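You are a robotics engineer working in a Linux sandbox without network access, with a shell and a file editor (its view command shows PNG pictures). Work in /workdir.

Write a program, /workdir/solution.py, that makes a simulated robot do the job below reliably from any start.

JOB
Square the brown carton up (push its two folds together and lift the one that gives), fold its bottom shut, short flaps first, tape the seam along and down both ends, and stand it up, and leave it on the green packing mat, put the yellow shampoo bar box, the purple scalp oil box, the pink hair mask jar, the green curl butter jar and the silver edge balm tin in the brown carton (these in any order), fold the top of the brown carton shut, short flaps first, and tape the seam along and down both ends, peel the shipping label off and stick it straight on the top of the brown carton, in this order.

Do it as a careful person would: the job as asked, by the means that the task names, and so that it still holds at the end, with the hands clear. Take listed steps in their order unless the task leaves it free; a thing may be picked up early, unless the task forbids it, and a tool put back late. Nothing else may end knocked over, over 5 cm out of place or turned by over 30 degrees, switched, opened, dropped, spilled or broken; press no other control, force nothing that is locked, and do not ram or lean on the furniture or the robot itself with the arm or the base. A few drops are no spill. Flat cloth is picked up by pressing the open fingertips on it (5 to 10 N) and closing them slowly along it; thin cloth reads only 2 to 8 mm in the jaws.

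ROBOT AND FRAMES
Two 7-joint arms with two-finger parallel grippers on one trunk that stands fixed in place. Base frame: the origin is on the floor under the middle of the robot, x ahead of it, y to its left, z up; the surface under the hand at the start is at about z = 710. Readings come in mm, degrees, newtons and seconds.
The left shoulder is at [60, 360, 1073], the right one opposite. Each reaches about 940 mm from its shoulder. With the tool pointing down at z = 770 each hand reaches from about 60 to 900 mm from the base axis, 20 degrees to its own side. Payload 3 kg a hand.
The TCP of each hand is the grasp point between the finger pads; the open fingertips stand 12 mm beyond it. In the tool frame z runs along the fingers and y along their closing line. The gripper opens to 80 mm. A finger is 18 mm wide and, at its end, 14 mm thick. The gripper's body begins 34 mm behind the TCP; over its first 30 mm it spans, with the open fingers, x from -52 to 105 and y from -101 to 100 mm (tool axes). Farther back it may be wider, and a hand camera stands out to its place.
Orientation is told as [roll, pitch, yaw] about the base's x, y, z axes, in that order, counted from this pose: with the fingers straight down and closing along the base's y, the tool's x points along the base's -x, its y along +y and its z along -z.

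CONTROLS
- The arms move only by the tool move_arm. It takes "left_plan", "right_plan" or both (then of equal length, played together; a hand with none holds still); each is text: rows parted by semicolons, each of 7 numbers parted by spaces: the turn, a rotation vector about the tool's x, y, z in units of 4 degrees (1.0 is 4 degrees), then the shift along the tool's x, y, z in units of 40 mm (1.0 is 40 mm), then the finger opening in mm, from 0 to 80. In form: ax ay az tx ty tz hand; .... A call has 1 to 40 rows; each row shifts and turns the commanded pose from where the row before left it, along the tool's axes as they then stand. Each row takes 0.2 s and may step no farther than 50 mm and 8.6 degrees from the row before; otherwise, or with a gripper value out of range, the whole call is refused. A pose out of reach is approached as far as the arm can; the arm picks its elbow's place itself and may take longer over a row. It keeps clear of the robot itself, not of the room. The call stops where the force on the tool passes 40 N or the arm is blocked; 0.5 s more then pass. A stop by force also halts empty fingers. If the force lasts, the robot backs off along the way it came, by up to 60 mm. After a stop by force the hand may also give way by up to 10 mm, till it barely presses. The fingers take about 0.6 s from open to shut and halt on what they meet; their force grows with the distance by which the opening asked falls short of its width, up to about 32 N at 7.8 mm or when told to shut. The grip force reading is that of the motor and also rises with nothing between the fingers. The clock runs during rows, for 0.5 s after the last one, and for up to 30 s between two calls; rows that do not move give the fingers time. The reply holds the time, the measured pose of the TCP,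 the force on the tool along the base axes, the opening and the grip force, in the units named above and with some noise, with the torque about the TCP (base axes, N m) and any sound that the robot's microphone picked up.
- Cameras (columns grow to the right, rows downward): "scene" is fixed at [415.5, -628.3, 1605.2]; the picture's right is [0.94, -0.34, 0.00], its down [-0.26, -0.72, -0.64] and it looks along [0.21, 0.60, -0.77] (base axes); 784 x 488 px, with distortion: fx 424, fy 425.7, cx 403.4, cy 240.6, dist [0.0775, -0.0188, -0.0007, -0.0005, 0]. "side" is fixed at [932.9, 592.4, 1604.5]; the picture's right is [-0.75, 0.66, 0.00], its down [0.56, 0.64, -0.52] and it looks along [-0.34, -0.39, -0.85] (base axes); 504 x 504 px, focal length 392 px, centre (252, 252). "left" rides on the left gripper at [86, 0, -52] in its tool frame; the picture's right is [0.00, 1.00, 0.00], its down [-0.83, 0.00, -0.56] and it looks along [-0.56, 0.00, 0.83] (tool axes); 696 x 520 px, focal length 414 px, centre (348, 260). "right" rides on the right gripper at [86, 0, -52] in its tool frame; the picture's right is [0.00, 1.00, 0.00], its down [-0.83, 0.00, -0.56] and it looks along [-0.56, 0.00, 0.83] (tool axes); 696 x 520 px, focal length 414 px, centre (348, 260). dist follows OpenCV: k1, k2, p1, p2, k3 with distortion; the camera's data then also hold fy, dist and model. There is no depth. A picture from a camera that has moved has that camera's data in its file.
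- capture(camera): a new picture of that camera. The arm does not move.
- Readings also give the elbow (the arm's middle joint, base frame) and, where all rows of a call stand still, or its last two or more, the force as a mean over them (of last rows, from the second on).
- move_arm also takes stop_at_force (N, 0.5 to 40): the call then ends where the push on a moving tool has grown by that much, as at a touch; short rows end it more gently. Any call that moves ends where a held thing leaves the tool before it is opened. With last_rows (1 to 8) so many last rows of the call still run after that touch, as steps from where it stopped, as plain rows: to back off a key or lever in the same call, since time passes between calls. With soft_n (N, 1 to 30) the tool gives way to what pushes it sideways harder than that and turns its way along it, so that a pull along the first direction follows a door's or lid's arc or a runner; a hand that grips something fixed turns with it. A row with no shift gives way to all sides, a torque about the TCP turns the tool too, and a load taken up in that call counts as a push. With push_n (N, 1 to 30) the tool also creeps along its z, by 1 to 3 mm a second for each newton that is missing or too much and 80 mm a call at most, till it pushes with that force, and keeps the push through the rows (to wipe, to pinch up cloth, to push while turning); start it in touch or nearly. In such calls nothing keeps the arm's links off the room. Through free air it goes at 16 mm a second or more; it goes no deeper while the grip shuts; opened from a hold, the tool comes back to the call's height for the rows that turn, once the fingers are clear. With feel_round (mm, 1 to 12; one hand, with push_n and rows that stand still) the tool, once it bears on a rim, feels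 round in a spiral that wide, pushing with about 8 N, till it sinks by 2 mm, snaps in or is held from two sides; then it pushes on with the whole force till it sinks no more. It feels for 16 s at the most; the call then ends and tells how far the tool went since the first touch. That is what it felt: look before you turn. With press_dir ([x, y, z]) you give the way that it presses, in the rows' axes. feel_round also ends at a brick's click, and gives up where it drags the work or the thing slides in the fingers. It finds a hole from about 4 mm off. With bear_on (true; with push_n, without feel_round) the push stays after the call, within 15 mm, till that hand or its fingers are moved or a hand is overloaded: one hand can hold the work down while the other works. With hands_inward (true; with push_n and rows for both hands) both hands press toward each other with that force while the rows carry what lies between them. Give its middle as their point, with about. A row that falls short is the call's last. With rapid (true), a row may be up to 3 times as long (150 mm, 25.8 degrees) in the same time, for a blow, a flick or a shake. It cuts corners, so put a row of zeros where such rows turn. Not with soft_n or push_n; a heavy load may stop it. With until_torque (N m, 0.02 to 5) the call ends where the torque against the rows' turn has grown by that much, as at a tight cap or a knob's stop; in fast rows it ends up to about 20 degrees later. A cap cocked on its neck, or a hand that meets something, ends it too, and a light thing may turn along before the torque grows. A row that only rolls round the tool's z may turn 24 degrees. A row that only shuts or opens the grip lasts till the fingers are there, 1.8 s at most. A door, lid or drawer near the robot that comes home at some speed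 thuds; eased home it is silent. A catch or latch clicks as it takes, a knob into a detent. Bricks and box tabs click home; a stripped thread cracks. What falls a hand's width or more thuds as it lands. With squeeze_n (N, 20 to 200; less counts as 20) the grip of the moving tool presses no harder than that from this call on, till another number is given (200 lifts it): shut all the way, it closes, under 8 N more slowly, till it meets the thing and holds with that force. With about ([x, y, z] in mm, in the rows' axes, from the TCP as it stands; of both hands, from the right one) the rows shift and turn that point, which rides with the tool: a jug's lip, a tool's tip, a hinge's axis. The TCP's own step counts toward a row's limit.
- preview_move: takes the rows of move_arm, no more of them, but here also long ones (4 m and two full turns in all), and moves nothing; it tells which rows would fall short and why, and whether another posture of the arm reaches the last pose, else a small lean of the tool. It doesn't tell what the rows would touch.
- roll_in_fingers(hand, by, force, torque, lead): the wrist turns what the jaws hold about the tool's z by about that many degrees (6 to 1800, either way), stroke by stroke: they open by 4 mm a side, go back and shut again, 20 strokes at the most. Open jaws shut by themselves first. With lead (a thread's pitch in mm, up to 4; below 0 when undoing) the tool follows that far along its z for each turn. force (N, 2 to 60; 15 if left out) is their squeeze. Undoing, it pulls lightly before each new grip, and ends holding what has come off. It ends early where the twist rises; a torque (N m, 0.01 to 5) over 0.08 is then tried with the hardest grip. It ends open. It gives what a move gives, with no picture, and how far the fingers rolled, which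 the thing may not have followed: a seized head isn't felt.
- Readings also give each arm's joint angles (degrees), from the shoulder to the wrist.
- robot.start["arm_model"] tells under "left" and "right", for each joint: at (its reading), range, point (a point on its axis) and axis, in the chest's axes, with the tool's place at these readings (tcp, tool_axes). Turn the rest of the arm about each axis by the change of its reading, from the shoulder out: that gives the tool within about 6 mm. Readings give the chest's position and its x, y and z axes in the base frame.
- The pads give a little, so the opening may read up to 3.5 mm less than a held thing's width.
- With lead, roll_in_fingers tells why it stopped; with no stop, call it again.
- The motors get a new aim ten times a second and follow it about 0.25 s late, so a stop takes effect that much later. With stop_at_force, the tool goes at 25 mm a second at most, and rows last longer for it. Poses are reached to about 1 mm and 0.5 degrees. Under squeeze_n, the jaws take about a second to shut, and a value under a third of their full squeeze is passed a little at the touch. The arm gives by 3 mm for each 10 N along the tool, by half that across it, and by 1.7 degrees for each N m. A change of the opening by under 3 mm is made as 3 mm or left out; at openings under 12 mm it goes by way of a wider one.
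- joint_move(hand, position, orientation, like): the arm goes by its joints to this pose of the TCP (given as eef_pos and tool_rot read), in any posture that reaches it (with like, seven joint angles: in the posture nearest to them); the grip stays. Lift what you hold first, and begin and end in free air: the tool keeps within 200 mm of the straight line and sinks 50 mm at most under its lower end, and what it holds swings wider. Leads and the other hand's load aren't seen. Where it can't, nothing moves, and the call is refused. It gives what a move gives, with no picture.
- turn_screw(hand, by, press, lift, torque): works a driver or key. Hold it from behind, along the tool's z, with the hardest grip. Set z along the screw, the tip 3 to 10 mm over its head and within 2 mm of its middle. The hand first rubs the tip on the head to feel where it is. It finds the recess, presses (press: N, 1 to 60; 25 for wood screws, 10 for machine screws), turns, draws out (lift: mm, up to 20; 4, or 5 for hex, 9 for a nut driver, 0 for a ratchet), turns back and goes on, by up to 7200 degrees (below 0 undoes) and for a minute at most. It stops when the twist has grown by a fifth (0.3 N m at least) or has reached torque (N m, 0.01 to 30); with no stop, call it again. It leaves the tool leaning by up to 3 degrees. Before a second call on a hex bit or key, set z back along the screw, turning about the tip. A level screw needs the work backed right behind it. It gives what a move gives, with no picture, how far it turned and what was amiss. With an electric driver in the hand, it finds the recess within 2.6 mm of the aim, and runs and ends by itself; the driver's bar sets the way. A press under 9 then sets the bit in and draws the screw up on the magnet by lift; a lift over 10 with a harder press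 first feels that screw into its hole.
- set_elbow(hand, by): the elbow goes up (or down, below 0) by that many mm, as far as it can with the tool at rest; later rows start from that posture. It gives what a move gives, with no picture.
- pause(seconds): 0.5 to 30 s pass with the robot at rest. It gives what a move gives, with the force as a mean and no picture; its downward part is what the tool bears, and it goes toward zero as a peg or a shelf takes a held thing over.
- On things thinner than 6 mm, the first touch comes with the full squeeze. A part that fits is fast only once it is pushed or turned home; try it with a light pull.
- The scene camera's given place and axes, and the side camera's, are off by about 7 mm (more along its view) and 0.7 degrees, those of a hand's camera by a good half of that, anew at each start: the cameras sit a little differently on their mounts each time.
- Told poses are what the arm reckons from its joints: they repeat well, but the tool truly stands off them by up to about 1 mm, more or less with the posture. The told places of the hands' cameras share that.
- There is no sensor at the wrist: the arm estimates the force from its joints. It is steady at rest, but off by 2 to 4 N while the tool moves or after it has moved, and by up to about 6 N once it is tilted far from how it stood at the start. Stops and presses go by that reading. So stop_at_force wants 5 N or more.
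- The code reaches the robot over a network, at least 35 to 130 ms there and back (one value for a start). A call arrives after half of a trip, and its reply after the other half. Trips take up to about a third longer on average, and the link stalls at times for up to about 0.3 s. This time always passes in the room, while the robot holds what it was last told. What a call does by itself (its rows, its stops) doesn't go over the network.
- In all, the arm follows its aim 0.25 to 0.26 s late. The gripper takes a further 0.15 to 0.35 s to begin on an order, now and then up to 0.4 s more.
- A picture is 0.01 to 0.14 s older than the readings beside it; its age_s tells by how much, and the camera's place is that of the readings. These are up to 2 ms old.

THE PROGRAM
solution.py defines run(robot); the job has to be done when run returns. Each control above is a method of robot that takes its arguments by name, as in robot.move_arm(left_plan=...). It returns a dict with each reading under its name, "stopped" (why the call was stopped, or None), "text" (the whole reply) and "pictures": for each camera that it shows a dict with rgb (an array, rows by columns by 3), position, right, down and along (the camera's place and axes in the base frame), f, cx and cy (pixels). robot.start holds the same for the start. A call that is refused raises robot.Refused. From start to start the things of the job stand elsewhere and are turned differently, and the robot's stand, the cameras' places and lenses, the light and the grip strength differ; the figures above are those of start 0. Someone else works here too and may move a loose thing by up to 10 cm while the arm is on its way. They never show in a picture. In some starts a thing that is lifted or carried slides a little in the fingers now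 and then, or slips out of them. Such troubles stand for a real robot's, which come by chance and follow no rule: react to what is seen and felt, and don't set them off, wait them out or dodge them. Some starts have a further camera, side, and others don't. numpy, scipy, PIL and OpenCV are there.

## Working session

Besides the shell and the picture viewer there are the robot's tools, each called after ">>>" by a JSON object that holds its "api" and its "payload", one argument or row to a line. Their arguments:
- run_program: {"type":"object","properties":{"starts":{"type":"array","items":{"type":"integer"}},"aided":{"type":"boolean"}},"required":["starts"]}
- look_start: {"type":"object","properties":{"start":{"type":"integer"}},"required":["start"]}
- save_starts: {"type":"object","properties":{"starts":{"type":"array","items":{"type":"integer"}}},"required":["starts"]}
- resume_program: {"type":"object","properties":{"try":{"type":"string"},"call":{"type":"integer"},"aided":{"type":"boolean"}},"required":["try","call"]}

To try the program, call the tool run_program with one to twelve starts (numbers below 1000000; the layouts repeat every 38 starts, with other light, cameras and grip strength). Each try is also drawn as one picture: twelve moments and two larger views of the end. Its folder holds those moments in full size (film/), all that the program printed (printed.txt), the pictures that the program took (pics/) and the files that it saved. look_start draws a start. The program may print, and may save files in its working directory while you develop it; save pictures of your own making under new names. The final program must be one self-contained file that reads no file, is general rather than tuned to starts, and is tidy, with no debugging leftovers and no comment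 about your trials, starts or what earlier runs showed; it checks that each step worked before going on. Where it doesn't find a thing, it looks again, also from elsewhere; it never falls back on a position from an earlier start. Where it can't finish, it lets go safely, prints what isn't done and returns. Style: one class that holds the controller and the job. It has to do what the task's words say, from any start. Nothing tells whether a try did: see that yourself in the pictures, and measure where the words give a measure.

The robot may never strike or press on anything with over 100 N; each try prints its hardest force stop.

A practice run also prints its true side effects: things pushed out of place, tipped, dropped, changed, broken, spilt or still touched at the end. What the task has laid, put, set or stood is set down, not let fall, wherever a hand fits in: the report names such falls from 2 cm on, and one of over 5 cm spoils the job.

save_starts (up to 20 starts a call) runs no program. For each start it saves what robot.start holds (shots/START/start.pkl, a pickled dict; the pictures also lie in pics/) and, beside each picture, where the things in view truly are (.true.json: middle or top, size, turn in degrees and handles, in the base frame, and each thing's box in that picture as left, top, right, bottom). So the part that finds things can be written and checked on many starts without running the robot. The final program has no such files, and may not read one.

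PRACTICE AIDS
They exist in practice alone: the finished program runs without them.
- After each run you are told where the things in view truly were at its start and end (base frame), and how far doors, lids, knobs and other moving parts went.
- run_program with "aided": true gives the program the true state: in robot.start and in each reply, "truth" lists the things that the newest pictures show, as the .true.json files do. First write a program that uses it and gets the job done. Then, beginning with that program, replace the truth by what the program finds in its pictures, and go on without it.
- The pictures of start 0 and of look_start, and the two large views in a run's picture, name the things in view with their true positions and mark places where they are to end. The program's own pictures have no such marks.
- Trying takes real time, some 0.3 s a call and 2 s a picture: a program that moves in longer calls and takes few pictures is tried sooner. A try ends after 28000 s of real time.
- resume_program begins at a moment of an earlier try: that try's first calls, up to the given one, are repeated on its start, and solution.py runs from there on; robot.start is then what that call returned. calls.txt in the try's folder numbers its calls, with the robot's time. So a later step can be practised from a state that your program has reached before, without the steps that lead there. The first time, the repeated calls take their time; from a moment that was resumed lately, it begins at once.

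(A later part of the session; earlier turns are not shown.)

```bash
    # ------------------------------------------------------------------ erecting

    def align_flat(self):
        """Drag the flat carton, pressed by both hands, until its folds lie left and right and its bottom faces us."""
        goal = self.spot('flat')
        for _ in range(8):
            self.see_carton('flat')
            error, away = wrap(-yaw_of(self.carton)), norm(self.carton[:2, 3] - goal[:2, 3])
            if abs(error) < 6 and away < 18:
                return
            stroke = error / np.ceil(max(abs(error), 1) / 62)
            start, end = on_mat(*self.carton[:2, 3], -stroke / 2), on_mat(*goal[:2, 3], stroke / 2)

            def press(side, frame, height=9.0):
                return frame @ shift(0, side * 108, height + 12) @ edgewise(side, 4)

            self.pair(lambda s: press(s, start, 60), opening=30)
            self.pair(lambda s: press(s, start, 14), step=20)
            self.pair(lambda s: press(s, start, 6), step=4, rest=2)
            heights = {s: 6 + np.clip((self.force(h)[2] - 14) * 0.3, -4, 4) for s, h in zip(SIDES, HANDS)}
            self.pair(lambda s, t: press(s, blend(start, end, t), heights[s]), np.linspace(0, 1, 7), step=14, swing=4)
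            self.pair(lambda s: press(s, end, 60), step=25)
            self.carton = on_mat(*goal[:2, 3], yaw_of(self.carton) + stroke)
        raise RuntimeError('the flat carton would not come into line')

    def square_up(self):
        """Push the folds together, lift the right one, and lean the tube past square so that it springs back to square."""
        base = self.carton @ shift(0, WIDE, 0)

        def tip(side, y, z, tilt=0.0, up=0.0):
            return base @ shift(0, y, z) @ rx(-side * tilt) @ shift(0, side * 9, 12 - up) @ edgewise(side)

        def folds(side, push, rise=0.0):
            return tip(1, LONG - push, 0.7) if side > 0 else tip(-1, -LONG - 2 * WIDE + push, 2 + rise)

        def creases(side, row):
            angle, rock, push, tilts = row[0], row[1], row[2], row[3:]
            gap = BOARD * sind(min(angle, 90)) - push
            if side > 0:
                return tip(1, LONG * (2 * cosd(rock) - 1) + gap, BOARD + 2 * LONG * sind(rock), tilts[0], 3 + min(rock, 4))
            return tip(-1, -LONG - 2 * WIDE * cosd(angle - rock) - gap, BOARD + 2 * WIDE * sind(angle - rock), tilts[1], 7)

        self.pair(lambda s: raised(folds(s, -8), 35), opening=40)
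        self.pair(lambda s: folds(s, -7), step=10)
        self.pair(lambda s: folds(s, 1.5), step=4)
        for push, rise in ((3, 8), (6, 8), (9, 8), (9, 18)):
            self.pair(lambda s: folds(s, push, rise), step=4)
        self.pair(creases, [(14, 0, 5, 0, 0), (22, 0, 2, 0, 0), (32, 0, 1, 0, 0)], step=6)
        self.pair(creases, [(45, 6, 1, 5, 0), (60, 15, 1, 10, 0), (75, 25, 0, 15, 0), (90, 35, 0, 20, 0)], step=8)
        self.pair(creases, [(100, 40, 0, 24, 0), (110, 45, 0, 28, 0), (120, 50, 0, 32, 0), (130, 55, 0, 36, 10), (134, 57, 0, 38, 14)], step=8)
        self.wait(3)
        self.pair(creases, [(125, 50, -1, 36, 5), (115, 42, -1, 34, 0), (108, 34, -1, 34, 0), (102, 26, -1, 34, 0),
                            (97, 18, -1, 34, 0), (93, 11, -1, 34, 0), (90, 6, -2, 34, 0)], step=9)
        self.go(shift(0, 10, 0) @ self.aim['left'])
        self.go(right=shift(0, -66, -6) @ self.aim['right'], step=8)
        self.go(shift(0, 40, 60) @ self.aim['left'], shift(0, -10, 60) @ self.aim['right'])
        self.carton = base @ shift(0, -12, 0)

    def pinch_flap(self, hand):
        self.go(jaws={hand: 0}, rest=2)
        if not 1.5 < self.opening(hand) < 8:
            raise RuntimeError('the %s hand missed the flap' % hand)

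    def set_down(self, hand, depth):
        """Lower what the hand holds until the mat bears it."""
        self.move(**{hand: raised(self.aim[hand], -depth)}, step=4, stop_at_force=5)

    def stand_bottom_up(self):
        """Take the lying tube by its upper bottom flap and stand it on its top flaps."""
        middle = self.carton @ shift(0, 0, WIDE + BOARD)
        grip = shift(-108, -4, WIDE + BOARD / 2) @ rz(20) @ ry(-90) @ rz(-90) @ DOWN
        goal = self.spot('across')
        self.go(middle @ shift(-50, 0, 80) @ grip, self.parking(-1), jaws={'left': 50})
        self.go([middle @ shift(-50, 0, 0) @ grip, middle @ grip], step=20)
        self.pinch_flap('left')
        path = []
        for angle, height in ((0, 90), (15, 125), (30, 150), (45, 158), (60, 160), (75, 152), (90, 137)):
            frame = blend(middle, goal @ rz(-90), angle / 90)
            frame[2, 3] = MAT + height
            path.append(frame @ ry(angle) @ grip)
        self.go(path, step=20, swing=5)
        self.set_down('left', 18)
        self.go(jaws={'left': 40}, rest=1)
        self.go(raised(self.aim['left'], 80))
        self.carton = goal

    def fold_shorts(self, end):
        """Crease both short flaps as far in as they go, so that they stay down."""
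        frame = self.carton @ rz(-90) @ shift(0, 0, CREASE[end] - 4)
        deepest, hold = {'bottom': (158, 4), 'top': (108, 18)}[end]
        angles = [0, 15, 30, 50, 70, 84, 90] + list(np.linspace(100, deepest, 7 if end == 'bottom' else 2))
        self.pair(lambda s: raised(short_push(frame, s, -12, 14), 90), opening=80)
        self.pair(lambda s: short_push(frame, s, -12, 14), step=25)
        self.pair(lambda s, a: short_push(frame, s, a), angles, step=12)
        self.wait(hold)
        self.pair(lambda s, a: short_push(frame, s, a), angles[-2:1:-1], step=15)
        self.pair(lambda s: raised(short_push(frame, s, 30), 80))

    def pinch_longs(self, end, spread=0.0):
        frame = self.carton @ shift(0, 0, CREASE[end])
        hands = (-1, 1) if abs(yaw_of(self.carton)) > 45 else SIDES
        self.go(*[long_pinch(frame, s, 130, spread) for s in hands], jaws=dict.fromkeys(HANDS, 50))
        self.go(*[long_pinch(frame, s, 62, spread) for s in hands], step=25)
        self.go(jaws=dict.fromkeys(HANDS, 0), rest=1)
        if not all(1.5 < self.opening(h) < 8 for h in HANDS):
            raise RuntimeError('the hands missed the long flaps')
        return hands

    def swivel(self, end, hands, goal, spread=(0.0, 0.0)):
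        """Slide the carton, held by both long flaps, to this place on the mat."""
        steps = np.linspace(0, 1, 13)[1:]
        frames = [blend(self.carton, goal, t) @ shift(0, 0, CREASE[end]) for t in steps]
        self.go(*[[long_pinch(f, s, 62, np.interp(t, [0, 1], spread)) for f, t in zip(frames, steps)] for s in hands])
        self.carton = goal

    def let_go_of_longs(self):
        self.go(jaws=dict.fromkeys(HANDS, 44))
        self.go(*[self.aim[h] @ shift(0, 0, -70) for h in HANDS])

    def turn_lengthwise(self, end):
        spread = 8.0 if end == 'top' else 0.0
        hands = self.pinch_longs(end, spread)
        self.swivel(end, hands, self.spot('along') @ rz(179.9), (spread, 0.0))
        self.let_go_of_longs()
        self.carton = self.spot('along')

    def fold_longs(self, end):
        """Crease the long flaps down onto the short ones. They spring back to a roof."""
        frame = self.carton @ shift(0, 0, CREASE[end])
        angles = [-10, 0, 10, 20, 30, 45, 60, 75, 85, 92, 98]

        def push(side, angle, gap=0.0):
            if end == 'bottom':
                return outer_face(frame, side, WIDE, angle, 52 - angle / 12, 25, gap)
            return outer_face(frame, side, WIDE, angle, 62 - angle / 8, 25, gap, -35)

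        def hold(z):
            return frame @ shift(0, 33, z) @ rx(-12) @ shift(0, 0, 12) @ edgewise(1)

        if end == 'bottom':
            self.pair(lambda s: raised(push(s, -10, 12), 70), opening=80)
            self.pair(lambda s: push(s, -10, 12))
            self.pair(push, angles[:5], step=12)
            if max(norm(self.force(h)) for h in HANDS) > 22:
                raise RuntimeError('the long flaps jam on the short ones')
            self.pair(push, angles[5:], step=12)
        else:
            # Over the goods the short flaps do not stay flat, so one hand holds them until a long flap covers them.
            self.go(hold(110), raised(push(-1, -15, 15), 70), jaws=dict.fromkeys(HANDS, 80))
            self.go(hold(50), push(-1, -15, 15))
            self.go(hold(-11), step=12)
            self.go(right=[push(-1, a) for a in angles], step=12)
            self.go([hold(30), hold(110), raised(push(1, -15, 15), 70), push(1, -15, 15)])
            self.go([push(1, a) for a in angles], step=12)
        self.wait(4)
        self.go(*[[push(s, a) for a in (90, 75, 60, 45)] + [raised(push(s, 40), 60)] for s in SIDES], step=15)

    # ------------------------------------------------------------------ taping

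    def take_gun(self):
        self.see_gun()
        grip = self.gun @ GUN_GRIP
        self.go(right=raised(grip, 70), jaws={'right': 50})
        self.go(right=grip, step=20)
        self.go(jaws={'right': 0}, rest=4)
        if not 19 < self.opening('right') < 25:
            raise RuntimeError('the hand missed the tape gun')

    def put_gun_back(self):
        grip = self.gun @ GUN_GRIP
        self.go(right=[shift(-30, 0, 190) @ grip, raised(grip, 22)], step=25)
        self.move(right=raised(grip, -4), step=5, stop_at_force=5)
        self.go(jaws={'right': 50}, rest=1)
        self.go(right=raised(grip, 120))

    def tape_seam(self, end):
        """Run the gun up the far wall, along the seam and down the near wall, then tip it to cut the tape."""
        seam = self.carton @ shift(0, 0, CREASE[end]) @ rz(180)
        roller = GUN_ROLLER.copy()
        tail = -45

        def gun(u, z, lean=0.0):
            return seam @ shift(u, 0, z) @ GUN_UPRIGHT @ rz(lean) @ shift(*-roller) @ GUN_GRIP

        def roll(*way, step=8, rest=0):
            self.go(right=[gun(*w) for w in way], step=step, swing=3, rest=rest)
            if not 19 < self.opening('right') < 26:
                raise RuntimeError('the tape gun has shifted in the hand')

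        def bear_on_wall(u, z, lean, torque):
            """Bring the roller in from u until its push twists the wrist by this much."""
            roll((u, z, lean), rest=2)
            free, inward = self.moment('right'), -np.sign(u)
            u += inward * 9
            for _ in range(6):
                roll((u, z, lean), step=4, rest=2)
                missing = torque - abs((self.moment('right') - free) @ seam[:3, 1])
                if abs(missing) < 0.1:
                    return u
                u += inward * np.clip(missing / 0.1, -4, 5)
            raise RuntimeError('the roller does not find the wall')

        def press_near(z):
            return seam @ shift(89, 0, z) @ ry(25) @ shift(-9, 0, 12) @ rz(180) @ DOWN

        def press_far(z, aside=0.0):
            return seam @ rz(180) @ shift(35, 20 + aside, z) @ rx(-25) @ shift(0, -9, 12) @ edgewise(1)

        self.take_gun()
        self.go(press_near(80), raised(self.aim['right'], 190), jaws={'left': 36}, step=30)
        self.go(press_near(-7), step=12)
        if self.force('left')[2] < 8:
            raise RuntimeError('the hand missed the long flaps')
        self.go(right=[shift(0, -220, 0) @ gun(-135, 0), gun(-135, tail + 5)], step=25)
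        self.sounds.clear()
        u = bear_on_wall(-126, tail, 0, 0.85)
        seam = seam @ shift(u + 111, 0, 0)
        roll((-111, 17), (-96, 18), rest=2)
        free = self.force('right')[2]
        for _ in range(3):
            roll((-94, 10), step=4, rest=2)
            missing = 9 - (self.force('right')[2] - free)
            roller[0] -= np.clip(missing / 2.2, -5, 5)
            if abs(missing) < 3:
                break
        roll((-60, 9.5), (0, 9.5))
        self.go([press_near(40), shift(0, 200, 60) @ press_near(40), press_far(70, 170)], step=25, jaws={'left': 36})
        roll((30, 9.5, 10), (60, 9.5, 22), (90, 9.5, 35))
        self.go(press_far(40), jaws={'left': 80}, step=30)
        self.go(press_far(-6), step=10)
        roll((104, 9.5, 42), (114, 8, 46), (122, 2, 50))
        u = bear_on_wall(125, -12, 52, 0.7)
        roll((u, tail, 52))
        for lean in (48, 45, 42, 39, 36):
            if 'snap' in self.sounds:
                break
            roll((u, tail, lean))
        roll((u + 18, tail + 2, lean), (165, tail + 15, lean))
        self.go([press_far(60), press_far(120, 200)], [gun(165, 40, lean), shift(0, -200, 0) @ gun(165, 40, lean)], step=25)
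        self.put_gun_back()
        if 'snap' not in self.sounds or self.sounds.count('rip') < 14:
            raise RuntimeError('the tape did not run all the way')

    # ------------------------------------------------------------------ standing it up

    def stand_upright(self):
        """Tip the carton onto the left fingers, take its upper top flap with the right, and turn it over."""
        base = self.carton
        outer, height = WIDE + BOARD, CREASE['bottom'] + BOARD / 2

        def tipped(angle):
            return base @ shift(0, outer - 1.5, 0) @ rx(-angle) @ shift(0, 1.5 - outer, 0)

        def against(angle, point, normal, R):
            body = inv(base) @ tipped(angle)
            return base @ touch(apply(body, point), body[:3, :3] @ normal, R)

        def press(angle, gap):
            return against(angle, [0, outer - 16, height + gap], [0, 0, 1], edgewise(1, 22))

        def push(angle, gap=0.0):
            return against(angle, [0, -outer - gap, 162], [0, -1, 0], edgewise(-1, 45))

        def catch(angle, gap=0.0):
            if angle <= 50:
                return against(angle, [0, outer + gap, height - 22], [0, 1, 0], edgewise(1, 50))
            edge = apply(inv(base) @ tipped(angle), [0, outer, height])
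            return base @ shift(*edge) @ edgewise(1, 50) @ shift(9, 0, 10)

        self.go(press(0, 50), raised(push(0, 40), 100), jaws=dict.fromkeys(HANDS, 80))
        self.go(press(0, 5), push(0, 10), step=25)
        free = self.force('left')[2]
        self.go(press(0, -1.5), push(0, 1), step=4, rest=2)
        gap = -1.5 + np.clip((self.force('left')[2] - free - 5) * 0.3, -3, 3)
        angles = (0, 5, 10, 15, 20)
        self.go([press(a, gap) for a in angles], [push(a, 1 - a / 20) for a in angles], step=6)
        self.go([press(20, 40), shift(0, 130, 0) @ press(20, 40), shift(0, 40, 20) @ catch(41), catch(41)], step=25)
        self.go(right=[push(a) for a in (26, 32, 36, 39)], step=6)
        self.go(right=push(39, 50), step=20)
        self.go([catch(a) for a in (45, 50, 55, 60, 65)], step=6)

        crease = shift(0, -WIDE - BOARD / 2, FLAP)
        grip = crease @ shift(0, 0, -61) @ ry(20) @ rx(180) @ DOWN
        held = tipped(65) @ crease @ rx(-17) @ inv(crease)
        self.go(right=[shift(0, -60, 90) @ held @ grip, held @ grip @ shift(0, 0, -60)], step=25)
        self.go(right=held @ grip, step=15)
        self.pinch_flap('right')
        self.go([shift(0, 60, 15) @ catch(65), shift(0, 110, 200) @ catch(65)], raised(self.aim['right'], 10), step=25)
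        goal = self.spot('across')
        start, end = apply(held, [0, 0, 114]), goal[:3, 3] + [0, 0, 80]
        path = []
        for t in np.linspace(0, 1, 7)[1:]:
            place = start * (1 - t) + end * t + [0, 0, 55 * sind(180 * t)]
            path.append(shift(*place) @ rz(yaw_of(base) * (1 - t) + 90 * t) @ rx(-82 - 98 * t) @ shift(0, 0, -114) @ grip)
        self.go(self.parking(1), path[0], step=30)
        self.go(right=path[1:], step=20, swing=5)
        self.set_down('right', 25)
        self.go(jaws={'right': 40}, rest=1)
        self.go(right=raised(self.aim['right'], 100))
        self.carton = goal

    # ------------------------------------------------------------------ filling

    def open_wide(self):
        """Bend all four top flaps outward, so that the hand gets down to the floor of the carton."""
        hands = self.pinch_longs('top')
        self.swivel('top', hands, self.spot('along') @ rz(179.9))
        frame = self.carton @ shift(0, 0, CREASE['top'])
        self.go(*[[long_pinch(frame, s, 62, a) for a in (12, 24, 35)] for s in hands], step=10, swing=4)
        self.wait(3)
        self.go(*[[long_pinch(frame, s, 62, a) for a in (24, 12)] for s in hands], step=10, swing=4)
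        self.swivel('top', hands, self.spot('across'), (12.0, 3.0))
        self.let_go_of_longs()
        self.see_carton('open')
        frame = self.carton @ rz(-90) @ shift(0, 0, CREASE['top'] - 2)
        angles = [0, 15, 30, 45, 60, 75, 90, 100, 110, 120, 130, 140]
        self.pair(lambda s: raised(inner_face(frame, s, 0, 15), 100), opening=80)
        self.pair(lambda s: inner_face(frame, s, 0, 10), step=25)
        self.pair(lambda s, a: inner_face(frame, s, a), angles, step=12)
        self.wait(3)
        self.pair(lambda s, a: inner_face(frame, s, a), [125, 110, 95, 80, 65], step=15)

    def plan_pick(self, name):
        """The grasp that keeps the left arm best clear of the carton, the other goods and what stands behind the mat."""
        place = self.goods[name]
        length, width, height = GOODS[name]
        boxes = [(self.carton @ shift(0, 0, 90), [LONG + 5, WIDE + 22, 90]),
                 (self.carton @ shift(0, 0, 106), [LONG + FLAP + 4, WIDE + 4, 12]),
                 (shift(self.mat[0] + 200, self.mat[1] - 115, TABLE) @ ry(36) @ shift(100, 0, 160), [100, 215, 170])]
        boxes += [(raised(T, -GOODS[n][2] / 2), np.array(GOODS[n]) / 2 * (1 if 'box' in n else [0.9, 0.9, 1]))
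                  for n, T in self.goods.items() if n != name]
        bearing = np.degrees(np.arctan2(place[1, 3] - SHOULDER[1], place[0, 3] - SHOULDER[0]))
        yaws = np.arange(-360, 361, 180) + yaw_of(place) if length > width else np.arange(-240, 121, 15)
        best, most = None, -np.inf
        for yaw in yaws[(yaws - bearing > -195) & (yaws - bearing < 105)]:
            for lean in (LEAN, 0, 22, 30, -13, -22, -30):
                for tilt in (0, -12, 12, -22, 22):
                    grip = shift(*place[:3, 3]) @ rz(yaw) @ ry(lean) @ rx(tilt) @ DOWN
                    balls = arm_spheres(grip)
                    if balls is None or arm_spheres(self.over(grip)) is None:
                        continue
                    room = min([clearance(balls, *box) for box in boxes] + [(balls[:, 2] - balls[:, 3]).min() - TABLE + 12])
                    score = min(room, 20) + min(room - 8, 0) - 0.35 * abs(lean - LEAN) - 0.6 * abs(tilt) - 0.02 * abs(yaw)
                    if score > most:
                        best, most = (grip, yaw), score
        if best is None:
            raise RuntimeError('the %s is out of reach' % name)
        return best

    @staticmethod
    def over(grip):
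        """A pose well above a grasp, drawn in toward the shoulder where the arm is stretched."""
        away = grip[:2, 3] - SHOULDER[:2]
        return shift(*(-away / norm(away) * np.clip(norm(away) - 760, 0, 60)), 200) @ grip

    def carry_pose(self, yaw):
        return shift(min(self.carton[0, 3] - 40, 600), self.carton[1, 3] + 290, 985) @ rz(yaw) @ DOWN

    def load(self, name):
        width = GOODS[name][1]
        self.see_good(name)
        grip, yaw = self.plan_pick(name)
        self.go([self.carry_pose(yaw / 2), self.over(grip), raised(grip, 45)], jaws={'left': 80})
        self.go(grip, step=15)
        self.go(jaws={'left': 0}, rest=1)
        if abs(self.opening('left') - width + 1.5) > 5:
            raise RuntimeError('the hand missed the %s' % name)
        del self.goods[name]
        along, tilt, lowest = SLOTS[name]

        def slot(z):
            return self.carton @ rz(-90) @ shift(7, along, z - MAT) @ rx(tilt) @ ry(LEAN) @ DOWN

        self.go([raised(grip, 45), self.over(grip), self.carry_pose(yaw / 2), slot(970), slot(860)])
        self.go(slot(lowest + 35), step=15)
        self.move(slot(lowest), step=5, stop_at_force=6)
        self.go(jaws={'left': width + 8}, rest=1)
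        self.go([slot(830), slot(970)], step=25)

    def fill(self):
        for name in SLOTS:
            self.see_carton('wide')
            self.load(name)

    def raise_shorts(self):
        """Get under the short flaps, which lie flat outside, and bring them upright."""
        frame = self.carton @ rz(-90) @ shift(0, 0, CREASE['top'] - 4)

        def under(side, angle, gap=0.0, out=0.0, up=0.0):
            return outer_face(frame @ shift(0, side * out, up), side, LONG, angle, 60, np.interp(angle, [-60, 20], [45, 25]), gap)

        self.pair(lambda s: under(s, -92, 4, 32, 150), opening=80)
        self.pair(lambda s, out: under(s, -92, 4, out), [32, 0], step=25)
        self.pair(under, [-80, -65, -50, -35, -15, 0, 15, 30, 45], step=10)
        self.wait(3)
        self.pair(lambda s, v: under(s, *v), [(25,), (5,), (-15, 10), (-15, 10, 20, 90)], step=20)

    # ------------------------------------------------------------------ label

    def stick_label(self):
        """Peel the label by its overhanging end, lay it along the right half of the top, and press it on."""
        def lower_tip(frame, x, z, opening=0.0, tilt=55.0):
            return frame @ shift(x, 0, z) @ ry(tilt - 90) @ shift(opening / 2, 0, 12) @ edgewise(1)

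        self.see_label()
        feed = self.label
        top = self.carton @ shift(-3, -33, CREASE['top'] + 2)
        self.go(self.parking(1), lower_tip(feed, -68, 100, 40), jaws={'right': 40})
        self.go(right=lower_tip(feed, -68, 20, 40), step=25)
        self.go(right=[lower_tip(feed, x, z, 40) for x, z in ((-68, -16), (-47, -16), (-43, 4), (-35, 23))], step=8)
        for opening in (20, 0):
            self.go(right=lower_tip(feed, -35, 23, opening), jaws={'right': opening}, step=4, rest=1)
        self.go(right=[lower_tip(feed, x, z) for x, z in ((-20, 50), (0, 80), (0, 170))], step=10)
        self.go(right=[lower_tip(top, -5, 150, 0, 50), lower_tip(top, -2, 100, 0, 45)], step=25)
        self.go(right=[lower_tip(top, x, z, 0, 45) for x, z in ((-2, 84), (-22, 60), (-33, 36), (-37, 20))], step=5)
        self.go(right=lower_tip(top, -37, 20, 16, 45), jaws={'right': 16}, step=4, rest=2)
        self.go(right=[lower_tip(top, x, z, 16, 45) for x, z in ((-60, 19), (-85, 22), (-85, 70))], step=6)

        def dab(x, z):
            return top @ shift(x + 3, 0, z + 12) @ DOWN

        self.go(right=dab(38, 50), jaws={'right': 24})
        for x in (38, 0, -38):
            self.go(right=dab(x, 8), step=25)
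            self.go(right=dab(x, -3.5), step=4, rest=2)
            self.go(right=dab(x, 10), step=10)

    # ------------------------------------------------------------------ the job

    def steps(self):
        look = self.see_carton
        return [('find the things', self.survey),
                ('square the carton up', self.align_flat, self.square_up, lambda: look('lying'), self.stand_bottom_up),
                ('fold the bottom', lambda: look('tube'), lambda: self.fold_shorts('bottom'), lambda: look('tube'),
                 lambda: self.turn_lengthwise('bottom'), lambda: look('tube'), lambda: self.fold_longs('bottom')),
                ('tape the bottom', lambda: look('bottom roof'), lambda: self.tape_seam('bottom')),
                ('stand the carton up', lambda: look('bottom shut'), self.stand_upright),
                ('put the goods in', lambda: look('open'), self.open_wide, self.fill),
                ('fold the top', lambda: look('wide'), self.raise_shorts, lambda: look('open'), lambda: self.fold_shorts('top'),
                 lambda: look('open'), lambda: self.turn_lengthwise('top'), lambda: look('open'), lambda: self.fold_longs('top')),
                ('tape the top', lambda: look('top roof'), lambda: self.tape_seam('top')),
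                ('stick the label on', lambda: look('top shut'), self.stick_label, lambda: look('top shut'))]

    def run(self):
        for name, *parts in self.steps():
            for part in parts:
                part()
EOF
cat > src/z_dev.py <<'EOF'

import pickle, sys, traceback
NAMES = {'silver tin': 'silver edge balm tin', 'yellow box': 'yellow shampoo bar box', 'pink jar': 'pink hair mask jar', 'purple box': 'purple scalp oil box', 'green jar': 'green curl butter jar'}
def r1(v, n=0): return str(np.round(np.asarray(v, float), n).tolist() if n else np.round(np.asarray(v, float)).astype(int).tolist()).replace(' ', '')
class Aided(Packer):
    count = 0
    def __init__(s, robot):
        super().__init__(robot); s.logf = open('log.txt', 'w'); s.known = {}; s.fresh = {}; s.learn()
    def log(s, *a): print(*a, file=s.logf, flush=True)
    def learn(s):
        s.fresh = {t['name']: t for t in s.now.get('truth') or []}; s.known.update(s.fresh)
    def state(s):
        d = s.fresh; c = d.get('brown carton'); g = d.get('red tape gun')
        o = ['C%s y%.0f t%.0f' % (r1(c['centre']), c['yaw'], c['tilt'])] if c else []
        o += sorted(''.join(w[0] for w in n.split()[2:]) + '=%.0f' % t['now'] for n, t in d.items() if 'now' in t and abs(t['now']) > 1.5 and n[13:] not in ('back wall',))
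        if g and g['centre'][2] > 741: o.append('G%s t%.0f' % (r1(g['centre']), g['tilt']))
        return ' '.join(o)
    def note(s, reply):
        super().note(reply); s.learn()
        f = sys._getframe(1); names = []
        while f and len(names) < 6:
            if f.f_code.co_name not in ('move', 'go', 'pair', 'roll', '<lambda>', 'wait', 'note', 'lift'): names.append('%s:%d' % (f.f_code.co_name, f.f_lineno))
            f = f.f_back
        extra = [l for l in reply['text'].split('\n') if not l.startswith(('left_', 'right_', 'time', 'chest', 'left joints', 'right joints', 'stops so', 'pict', 'truth'))]
        s.log('%5.0f %-18s' % (reply['time_s'], names[0]), ' | '.join('%s F%s M%s o%.1f' % (r1(reply[h + '_eef_pos']), r1(s.force(h)), r1(s.moment(h)[1], 2), s.opening(h)) for h in HANDS), s.state(), ' '.join(extra)[:200])
        if reply['stopped'] and 'as much as was asked' not in reply['text'] or 'short' in reply['text']:
            s.log('      q', r1(reply['left_joint angles']), r1(reply['right_joint angles']))
    def shot(s, cam, tag):
        s.now = r = s.robot.capture(camera=cam); s.learn(); p = r['pictures'][cam]
        s.count += 1; name = '%03d_%s_%s' % (s.count, tag.replace(' ', '-'), cam)
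        cv2.imwrite(name + '.png', np.asarray(p['rgb'])[:, :, ::-1])
        pickle.dump({'pic': {k: p[k] for k in p if k != 'rgb'}, 'truth': r.get('truth'), 'tool': {h: s.tool(h) for h in HANDS}, 'guess': s.carton, 'opening': {h: s.opening(h) for h in HANDS}}, open(name + '.pkl', 'wb'))
        return p
    def survey(s):
        view = lambda y: shift(440, y, 1090) @ ry(12) @ DOWN
        s.go(view(430), view(-370)); s.shot('left', 'survey'); s.shot('right', 'survey')
        s.go(view(130)); s.shot('left', 'survey')
        s.go(view(430), view(-30)); s.shot('right', 'survey')
        s.mat = np.array(s.known['green packing mat']['top'][:2])
        s.carton = s.true_carton('flat', s.known)
    def true_carton(s, state, d):
        g = lambda n: np.array(d['brown carton' + n]['centre'][:2]) if 'brown carton' + n in d else None
        f, b, l, r = g(''), g(' back wall'), g(' left wall'), g(' right wall')
        if state == 'flat':
            c = d.get('brown carton')
            if c: return on_mat(*(f + rz(c['yaw'])[:2, 0] * 75), c['yaw'] + 90)
            ax = d['brown carton back wall']['axis']; yaw = np.degrees(np.arctan2(-ax[1], -ax[0]))
            return on_mat(*(b + rz(yaw)[:2, 1] * 75), yaw)
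        c = d['brown carton']
        if state == 'lying': return on_mat(*((f + b) / 2 if b is not None else f), c['yaw'] + 90)
        n = rz(c['yaw'])[:2, 1]; other = [p for p in (b, l, r) if p is not None][0]
        mid = (f + b) / 2 if b is not None else (l + r) / 2 if l is not None and r is not None else f + n * np.sign((other - f) @ n) * 76.75
        like = 90 if abs(wrap(yaw_of(s.carton), 180)) > 45 else 0
        return on_mat(*mid, like + wrap(c['yaw'] - like, 180))
    def see_carton(s, state):
        s.step_back(); d = {}
        for h in HANDS: s.shot(h, state); d.update(s.fresh)
        if 'brown carton' not in d: s.shot('side', state); d.update(s.fresh)
        old = s.carton; s.carton = s.true_carton(state, d); s.fresh = d
        s.log('LOOK', state, r1(s.carton[:2, 3]), '%.1f' % yaw_of(s.carton), 'off', r1((s.carton - old)[:2, 3]), '%.0f' % wrap(yaw_of(s.carton) - yaw_of(old)), s.state())
    def see_gun(s):
        x, y = s.known['red tape gun']['centre'][:2]
        s.go(right=shift(x - 70, y, 985) @ ry(16) @ DOWN); s.shot('right', 'gun')
        t = s.known['red tape gun']; s.gun = shift(*t['centre'][:2], 739) @ rz(t['yaw'])
    def see_label(s):
        x, y = s.known['shipping label']['centre'][:2]
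        s.go(right=shift(x - 10, y, 960) @ ry(16) @ DOWN); s.shot('right', 'label')
        t = s.known['shipping label']; s.label = shift(*t['centre'][:2], 785) @ rz(t['yaw'] + 90)
    def see_good(s, name):
        x, y = s.known[NAMES[name]]['centre'][:2]
        s.go(shift(min(x - 10, 730), y, 990) @ ry(16) @ DOWN); s.shot('left', name)
        todo = list(SLOTS)[list(SLOTS).index(name):]
        s.goods = {n: shift(*s.known[NAMES[n]]['centre'][:2], TABLE + GOODS[n][2]) @ rz(s.known[NAMES[n]]['yaw']) for n in todo}
    def load(s, name):
        super().load(name)
        s.go(s.carton @ rz(-90) @ shift(0, 0, 270) @ ry(20) @ DOWN); s.shot('left', 'inside')
        s.log('IN', [(n, r1(apply(inv(s.carton), s.fresh[N]['centre'])), s.fresh[N]['tilt']) for n, N in NAMES.items() if N in s.fresh and n not in s.goods])
def run(robot):
    b = Aided(robot)
    try: b.run(); print('DONE')
    except RuntimeError as e:
        print('FAILED', e, [(f.name, f.lineno) for f in traceback.extract_tb(e.__traceback__)[2:5] if f.name != '<lambda>']); b.log('FAILED', e)
        for c in ('scene', 'side'): b.shot(c, 'failed')
EOF
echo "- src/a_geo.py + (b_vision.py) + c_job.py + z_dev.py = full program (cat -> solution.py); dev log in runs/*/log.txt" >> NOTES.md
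cat src/a_geo.py src/c_job.py src/z_dev.py > solution.py; cat dev/kin.py | head -60
```

```text
import numpy as np, pickle
from scipy.spatial.transform import Rotation as Rot
def skew(a): return np.array([[0,-a[2],a[1]],[a[2],0,-a[0]],[-a[1],a[0],0]])
class Arm:
    def __init__(s, m, chest):
        s.at=np.array(m['at']); s.lo,s.hi=np.array(m['range']).T
        s.pt=np.array(m['point'])+chest; s.ax=np.array(m['axis']); s.ax/=np.linalg.norm(s.ax,axis=1)[:,None]
        s.K=[skew(a) for a in s.ax]; s.K2=[k@k for k in s.K]
        s.tcp=np.array(m['tcp'])+chest; s.R=Rot.from_matrix(np.array(m['tool_axes']).T).as_matrix()
    def fk(s,q):
        R=np.eye(3); t=np.zeros(3); P=np.zeros((7,3)); A=np.zeros((7,3))
        d=np.radians(q-s.at)
        for i in range(7):
            P[i]=R@s.pt[i]+t; A[i]=R@s.ax[i]
            R=R@(np.eye(3)+np.sin(d[i])*s.K[i]+(1-np.cos(d[i]))*s.K2[i]); t=P[i]-R@s.pt[i]
        T=np.eye(4); T[:3,:3]=R@s.R; T[:3,3]=R@s.tcp+t
        return T,P,A
    def ik(s,T,q,ref=None,it=60,margin=3):
        q=np.array(q,float); mid=(s.lo+s.hi)/2; half=(s.hi-s.lo)/2
        for k in range(it):
            F,P,A=s.fk(q)
            e=np.r_[(T[:3,3]-F[:3,3])/300,Rot.from_matrix(T[:3,:3]@F[:3,:3].T).as_rotvec()]
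            J=np.vstack([np.cross(A,F[:3,3]-P).T/300,A.T])
            n=np.linalg.norm(e)
            if n>0.3: e*=0.3/n
            u=(q-mid)/half
            g=-(u**9*0.12+u*0.01)
            g[3]+=0.04*max(0,(60-q[3])/30)
            if ref is not None: g=g+np.radians(ref-q)*0.05
            free=np.ones(7)
            for _ in range(3):
                Jf=J*free
                Ji=Jf.T@np.linalg.inv(Jf@Jf.T+(2e-4+0.05*min(n,.3))*np.eye(6))
                N=np.eye(7)-np.linalg.pinv(Jf,1e-6)@Jf
                dq=Ji@e+N@(g*free)*(k<it-6)
                dq*=min(1,0.2/(np.abs(dq).max()+1e-9))
                qn=q+np.degrees(dq); bad=((qn<s.lo+margin)|(qn>s.hi-margin))&(free>0)
                if not bad.any(): break
                free[bad]=0
            q=np.clip(q+np.degrees(dq)*free,s.lo+margin,s.hi-margin)
            if n<1e-3 and np.abs(dq).max()<2e-3: break
        F,P,A=s.fk(q)
        return q,np.linalg.norm(T[:3,3]-F[:3,3]),np.degrees(Rot.from_matrix(T[:3,:3]@F[:3,:3].T).magnitude())
_s=pickle.load(open('/workdir/shots/0/start.pkl','rb'))
ARM={h:Arm(_s['arm_model'][h],np.array(_s['chest position'])) for h in ('left','right')}
```

```bash
cd /workdir && ls && wc -l src/* && cat src/a_geo.py
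```

```text
dev
pics
runs
shots
solution.py
src
start0
v
  168 src/a_geo.py
  576 src/c_job.py
   83 src/z_dev.py
  827 total
"""Erect, fill, tape and label a carton with two arms. Lengths are in mm, angles in degrees, forces in N."""
import cv2
import numpy as np
from scipy import ndimage
from scipy.optimize import least_squares
from scipy.spatial.transform import Rotation

HANDS = ('left', 'right')
SIDES = (1, -1)
DOWN = np.diag([-1.0, 1.0, -1.0, 1.0])
SHOULDER = np.array([60.0, 360.0, 1073.0])
EASY_JOINTS = [0, 10, 0, 120, 0, 60, 0]

TABLE, MAT = 710.0, 712.0
MAT_HALF = np.array([145.0, 200.0])

# The carton between its creases: half length, half width, wall height, flap length and board thickness.
LONG, WIDE, WALL, FLAP, BOARD = 105.0, 75.0, 101.0, 75.0, 3.5
# Height of the upper long creases over the mat, by which end is up.
CREASE = {'bottom': 176.7, 'top': 102.7}

# Length, width (across the jaws) and height.
GOODS = {'silver tin': (50, 50, 28), 'yellow box': (68, 50, 30), 'pink jar': (52, 52, 42),
         'purple box': (90, 34, 34), 'green jar': (52, 52, 42)}
# Place along the carton, sideways tilt of the hand, and lowest height of the TCP.
SLOTS = {'silver tin': (-58, -15, 762), 'yellow box': (58, 15, 762), 'pink jar': (-3, -3, 762),
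         'purple box': (-56, -10, 775), 'green jar': (56, 8, 785)}
LEAN = 13.0

inv = np.linalg.inv
norm = np.linalg.norm


def shift(x, y, z):
    T = np.eye(4)
    T[:3, 3] = x, y, z
    return T


def turn(axis, degrees):
    T = np.eye(4)
    T[:3, :3] = Rotation.from_euler(axis, degrees, degrees=True).as_matrix()
    return T


def rx(a):
    return turn('x', a)


def ry(a):
    return turn('y', a)


def rz(a):
    return turn('z', a)


def sind(a):
    return np.sin(np.radians(a))


def cosd(a):
    return np.cos(np.radians(a))


def wrap(a, period=360):
    return (a + period / 2) % period - period / 2


def yaw_of(T):
    return np.degrees(np.arctan2(T[1, 0], T[0, 0]))


def on_mat(x, y, yaw=0.0):
    return shift(x, y, MAT) @ rz(yaw)


def apply(T, points):
    return np.asarray(points, float) @ T[:3, :3].T + T[:3, 3]


def angle_between(A, B):
    return np.degrees(Rotation.from_matrix(A[:3, :3].T @ B[:3, :3]).magnitude())


def blend(A, B, t):
    T = shift(*(A[:3, 3] * (1 - t) + B[:3, 3] * t))
    T[:3, :3] = A[:3, :3] @ Rotation.from_rotvec(t * Rotation.from_matrix(A[:3, :3].T @ B[:3, :3]).as_rotvec()).as_matrix()
    return T


def raised(T, dz):
    return shift(0, 0, dz) @ T


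def edgewise(side, tilt=0.0):
    """Fingers side by side along x, camera outward, the hand leaning toward its own side."""
    return rx(-side * tilt) @ rz(-side * 90) @ DOWN


def touch(point, normal, R):
    """The pose with orientation R whose leading fingertip edge lies on a surface at this point."""
    corner = min((R[:3, :3] @ [x, 0, 12] for x in (-9, 9)), key=lambda c: c @ normal)
    return shift(*(np.asarray(point, float) - corner)) @ R


def outer_face(frame, side, half, angle, radius, tilt, gap=0.0, along=0.0):
    """Fingertips on the outside of a flap that hinges at y = side * half and is folded in by this angle."""
    normal = np.array([0, cosd(angle), sind(angle)])
    point = np.array([along, half - radius * sind(angle), radius * cosd(angle)]) + (BOARD + gap) * normal
    return frame @ rz(90 - 90 * side) @ touch(point, normal, edgewise(1, tilt))


def inner_face(frame, side, angle, gap=0.0, radius=55.0):
    """Fingertips on the inside of a short flap that is bent outward by this angle."""
    normal = np.array([0, -cosd(angle), sind(angle)])
    point = np.array([0, LONG + radius * sind(angle), radius * cosd(angle)]) + gap * normal
    return frame @ rz(90 - 90 * side) @ touch(point, normal, edgewise(1, max(angle - 90, 0) / 3))


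def short_push(frame, side, angle, gap=0.0, radius=42.0):
    """One finger on a short flap, the other outside the wall, so that the flap can go deep into the carton."""
    y = LONG - radius * sind(angle) + (BOARD + gap) * cosd(angle)
    z = radius * cosd(angle) + (BOARD + gap) * sind(angle)
    return frame @ shift(0, side * y, z) @ rx(-side * 5) @ shift(0, side * (54 if angle < 85 else 42), 12) @ DOWN


def long_pinch(frame, side, height=62.0, spread=0.0):
    """The jaws over a long flap that is bent outward by spread."""
    return frame @ rz(90 - 90 * side) @ shift(-55, WIDE + BOARD / 2, 0) @ rx(-spread) @ shift(0, 0, height) @ DOWN


def arm_spheres(T):
    """Rough balls (x, y, z, radius) around the open left hand, its wrist and its forearm; None when out of reach."""
    hand = [(0, s * y, z, r) for s in SIDES for y, z, r in ((47, 4, 9), (48, -9, 10), (52, -22, 12))]
    hand += [(0, y, z, 22) for y in np.linspace(-81, 81, 7) for z in (-54, -92)]
    hand += [(-38, 0, -63, 18), (93, 0, -66, 21), (55, 0, -85, 14), (0, 0, -135, 46), (0, 0, -175, 48), (0, 0, -215, 52)]
    hand = np.array(hand, float)
    axis = T[:3, 2]
    wrist = T[:3, 3] - 207 * axis
    out = wrist - SHOULDER
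    out -= axis * (out @ axis)
    joint = wrist - 88 * out / norm(out)
    line = joint - SHOULDER
    reach = norm(line)
    if not 260 < reach < 700:
        return None
    line /= reach
    up = np.array([0, 0, 1.0]) - line * line[2]
    ahead = (reach ** 2 + 327 ** 2 - 393 ** 2) / (2 * reach)
    elbow = SHOULDER + ahead * line + np.sqrt(327 ** 2 - ahead ** 2) * up / norm(up)
    if (joint - elbow) @ axis < -0.35 * 393:
        return None
    arm = [np.r_[joint + t * (elbow - joint), 64] for t in (0, 0.2, 0.4, 0.6)] + [np.r_[(joint + wrist) / 2, 56]]
    return np.vstack([np.c_[apply(T, hand[:, :3]), hand[:, 3]], arm])


def clearance(spheres, frame, half):
    """Least distance from the balls to the box with this middle and these half sizes."""
    d = np.abs(apply(inv(frame), spheres[:, :3])) - half
    return (norm(np.maximum(d, 0), axis=1) + np.minimum(d.max(1), 0) - spheres[:, 3]).min()


# The tape gun in its own frame (lying, x from the handle to the roller), and that frame when it stands on its roller.
GUN_GRIP = shift(-42, -17, 0) @ DOWN
GUN_ROLLER = np.array([142.0, -52.0, 0.0])
GUN_UPRIGHT = np.array([[0, -1, 0, 0], [0, 0, 1, 0], [-1, 0, 0, 0], [0, 0, 0, 1.0]])
```

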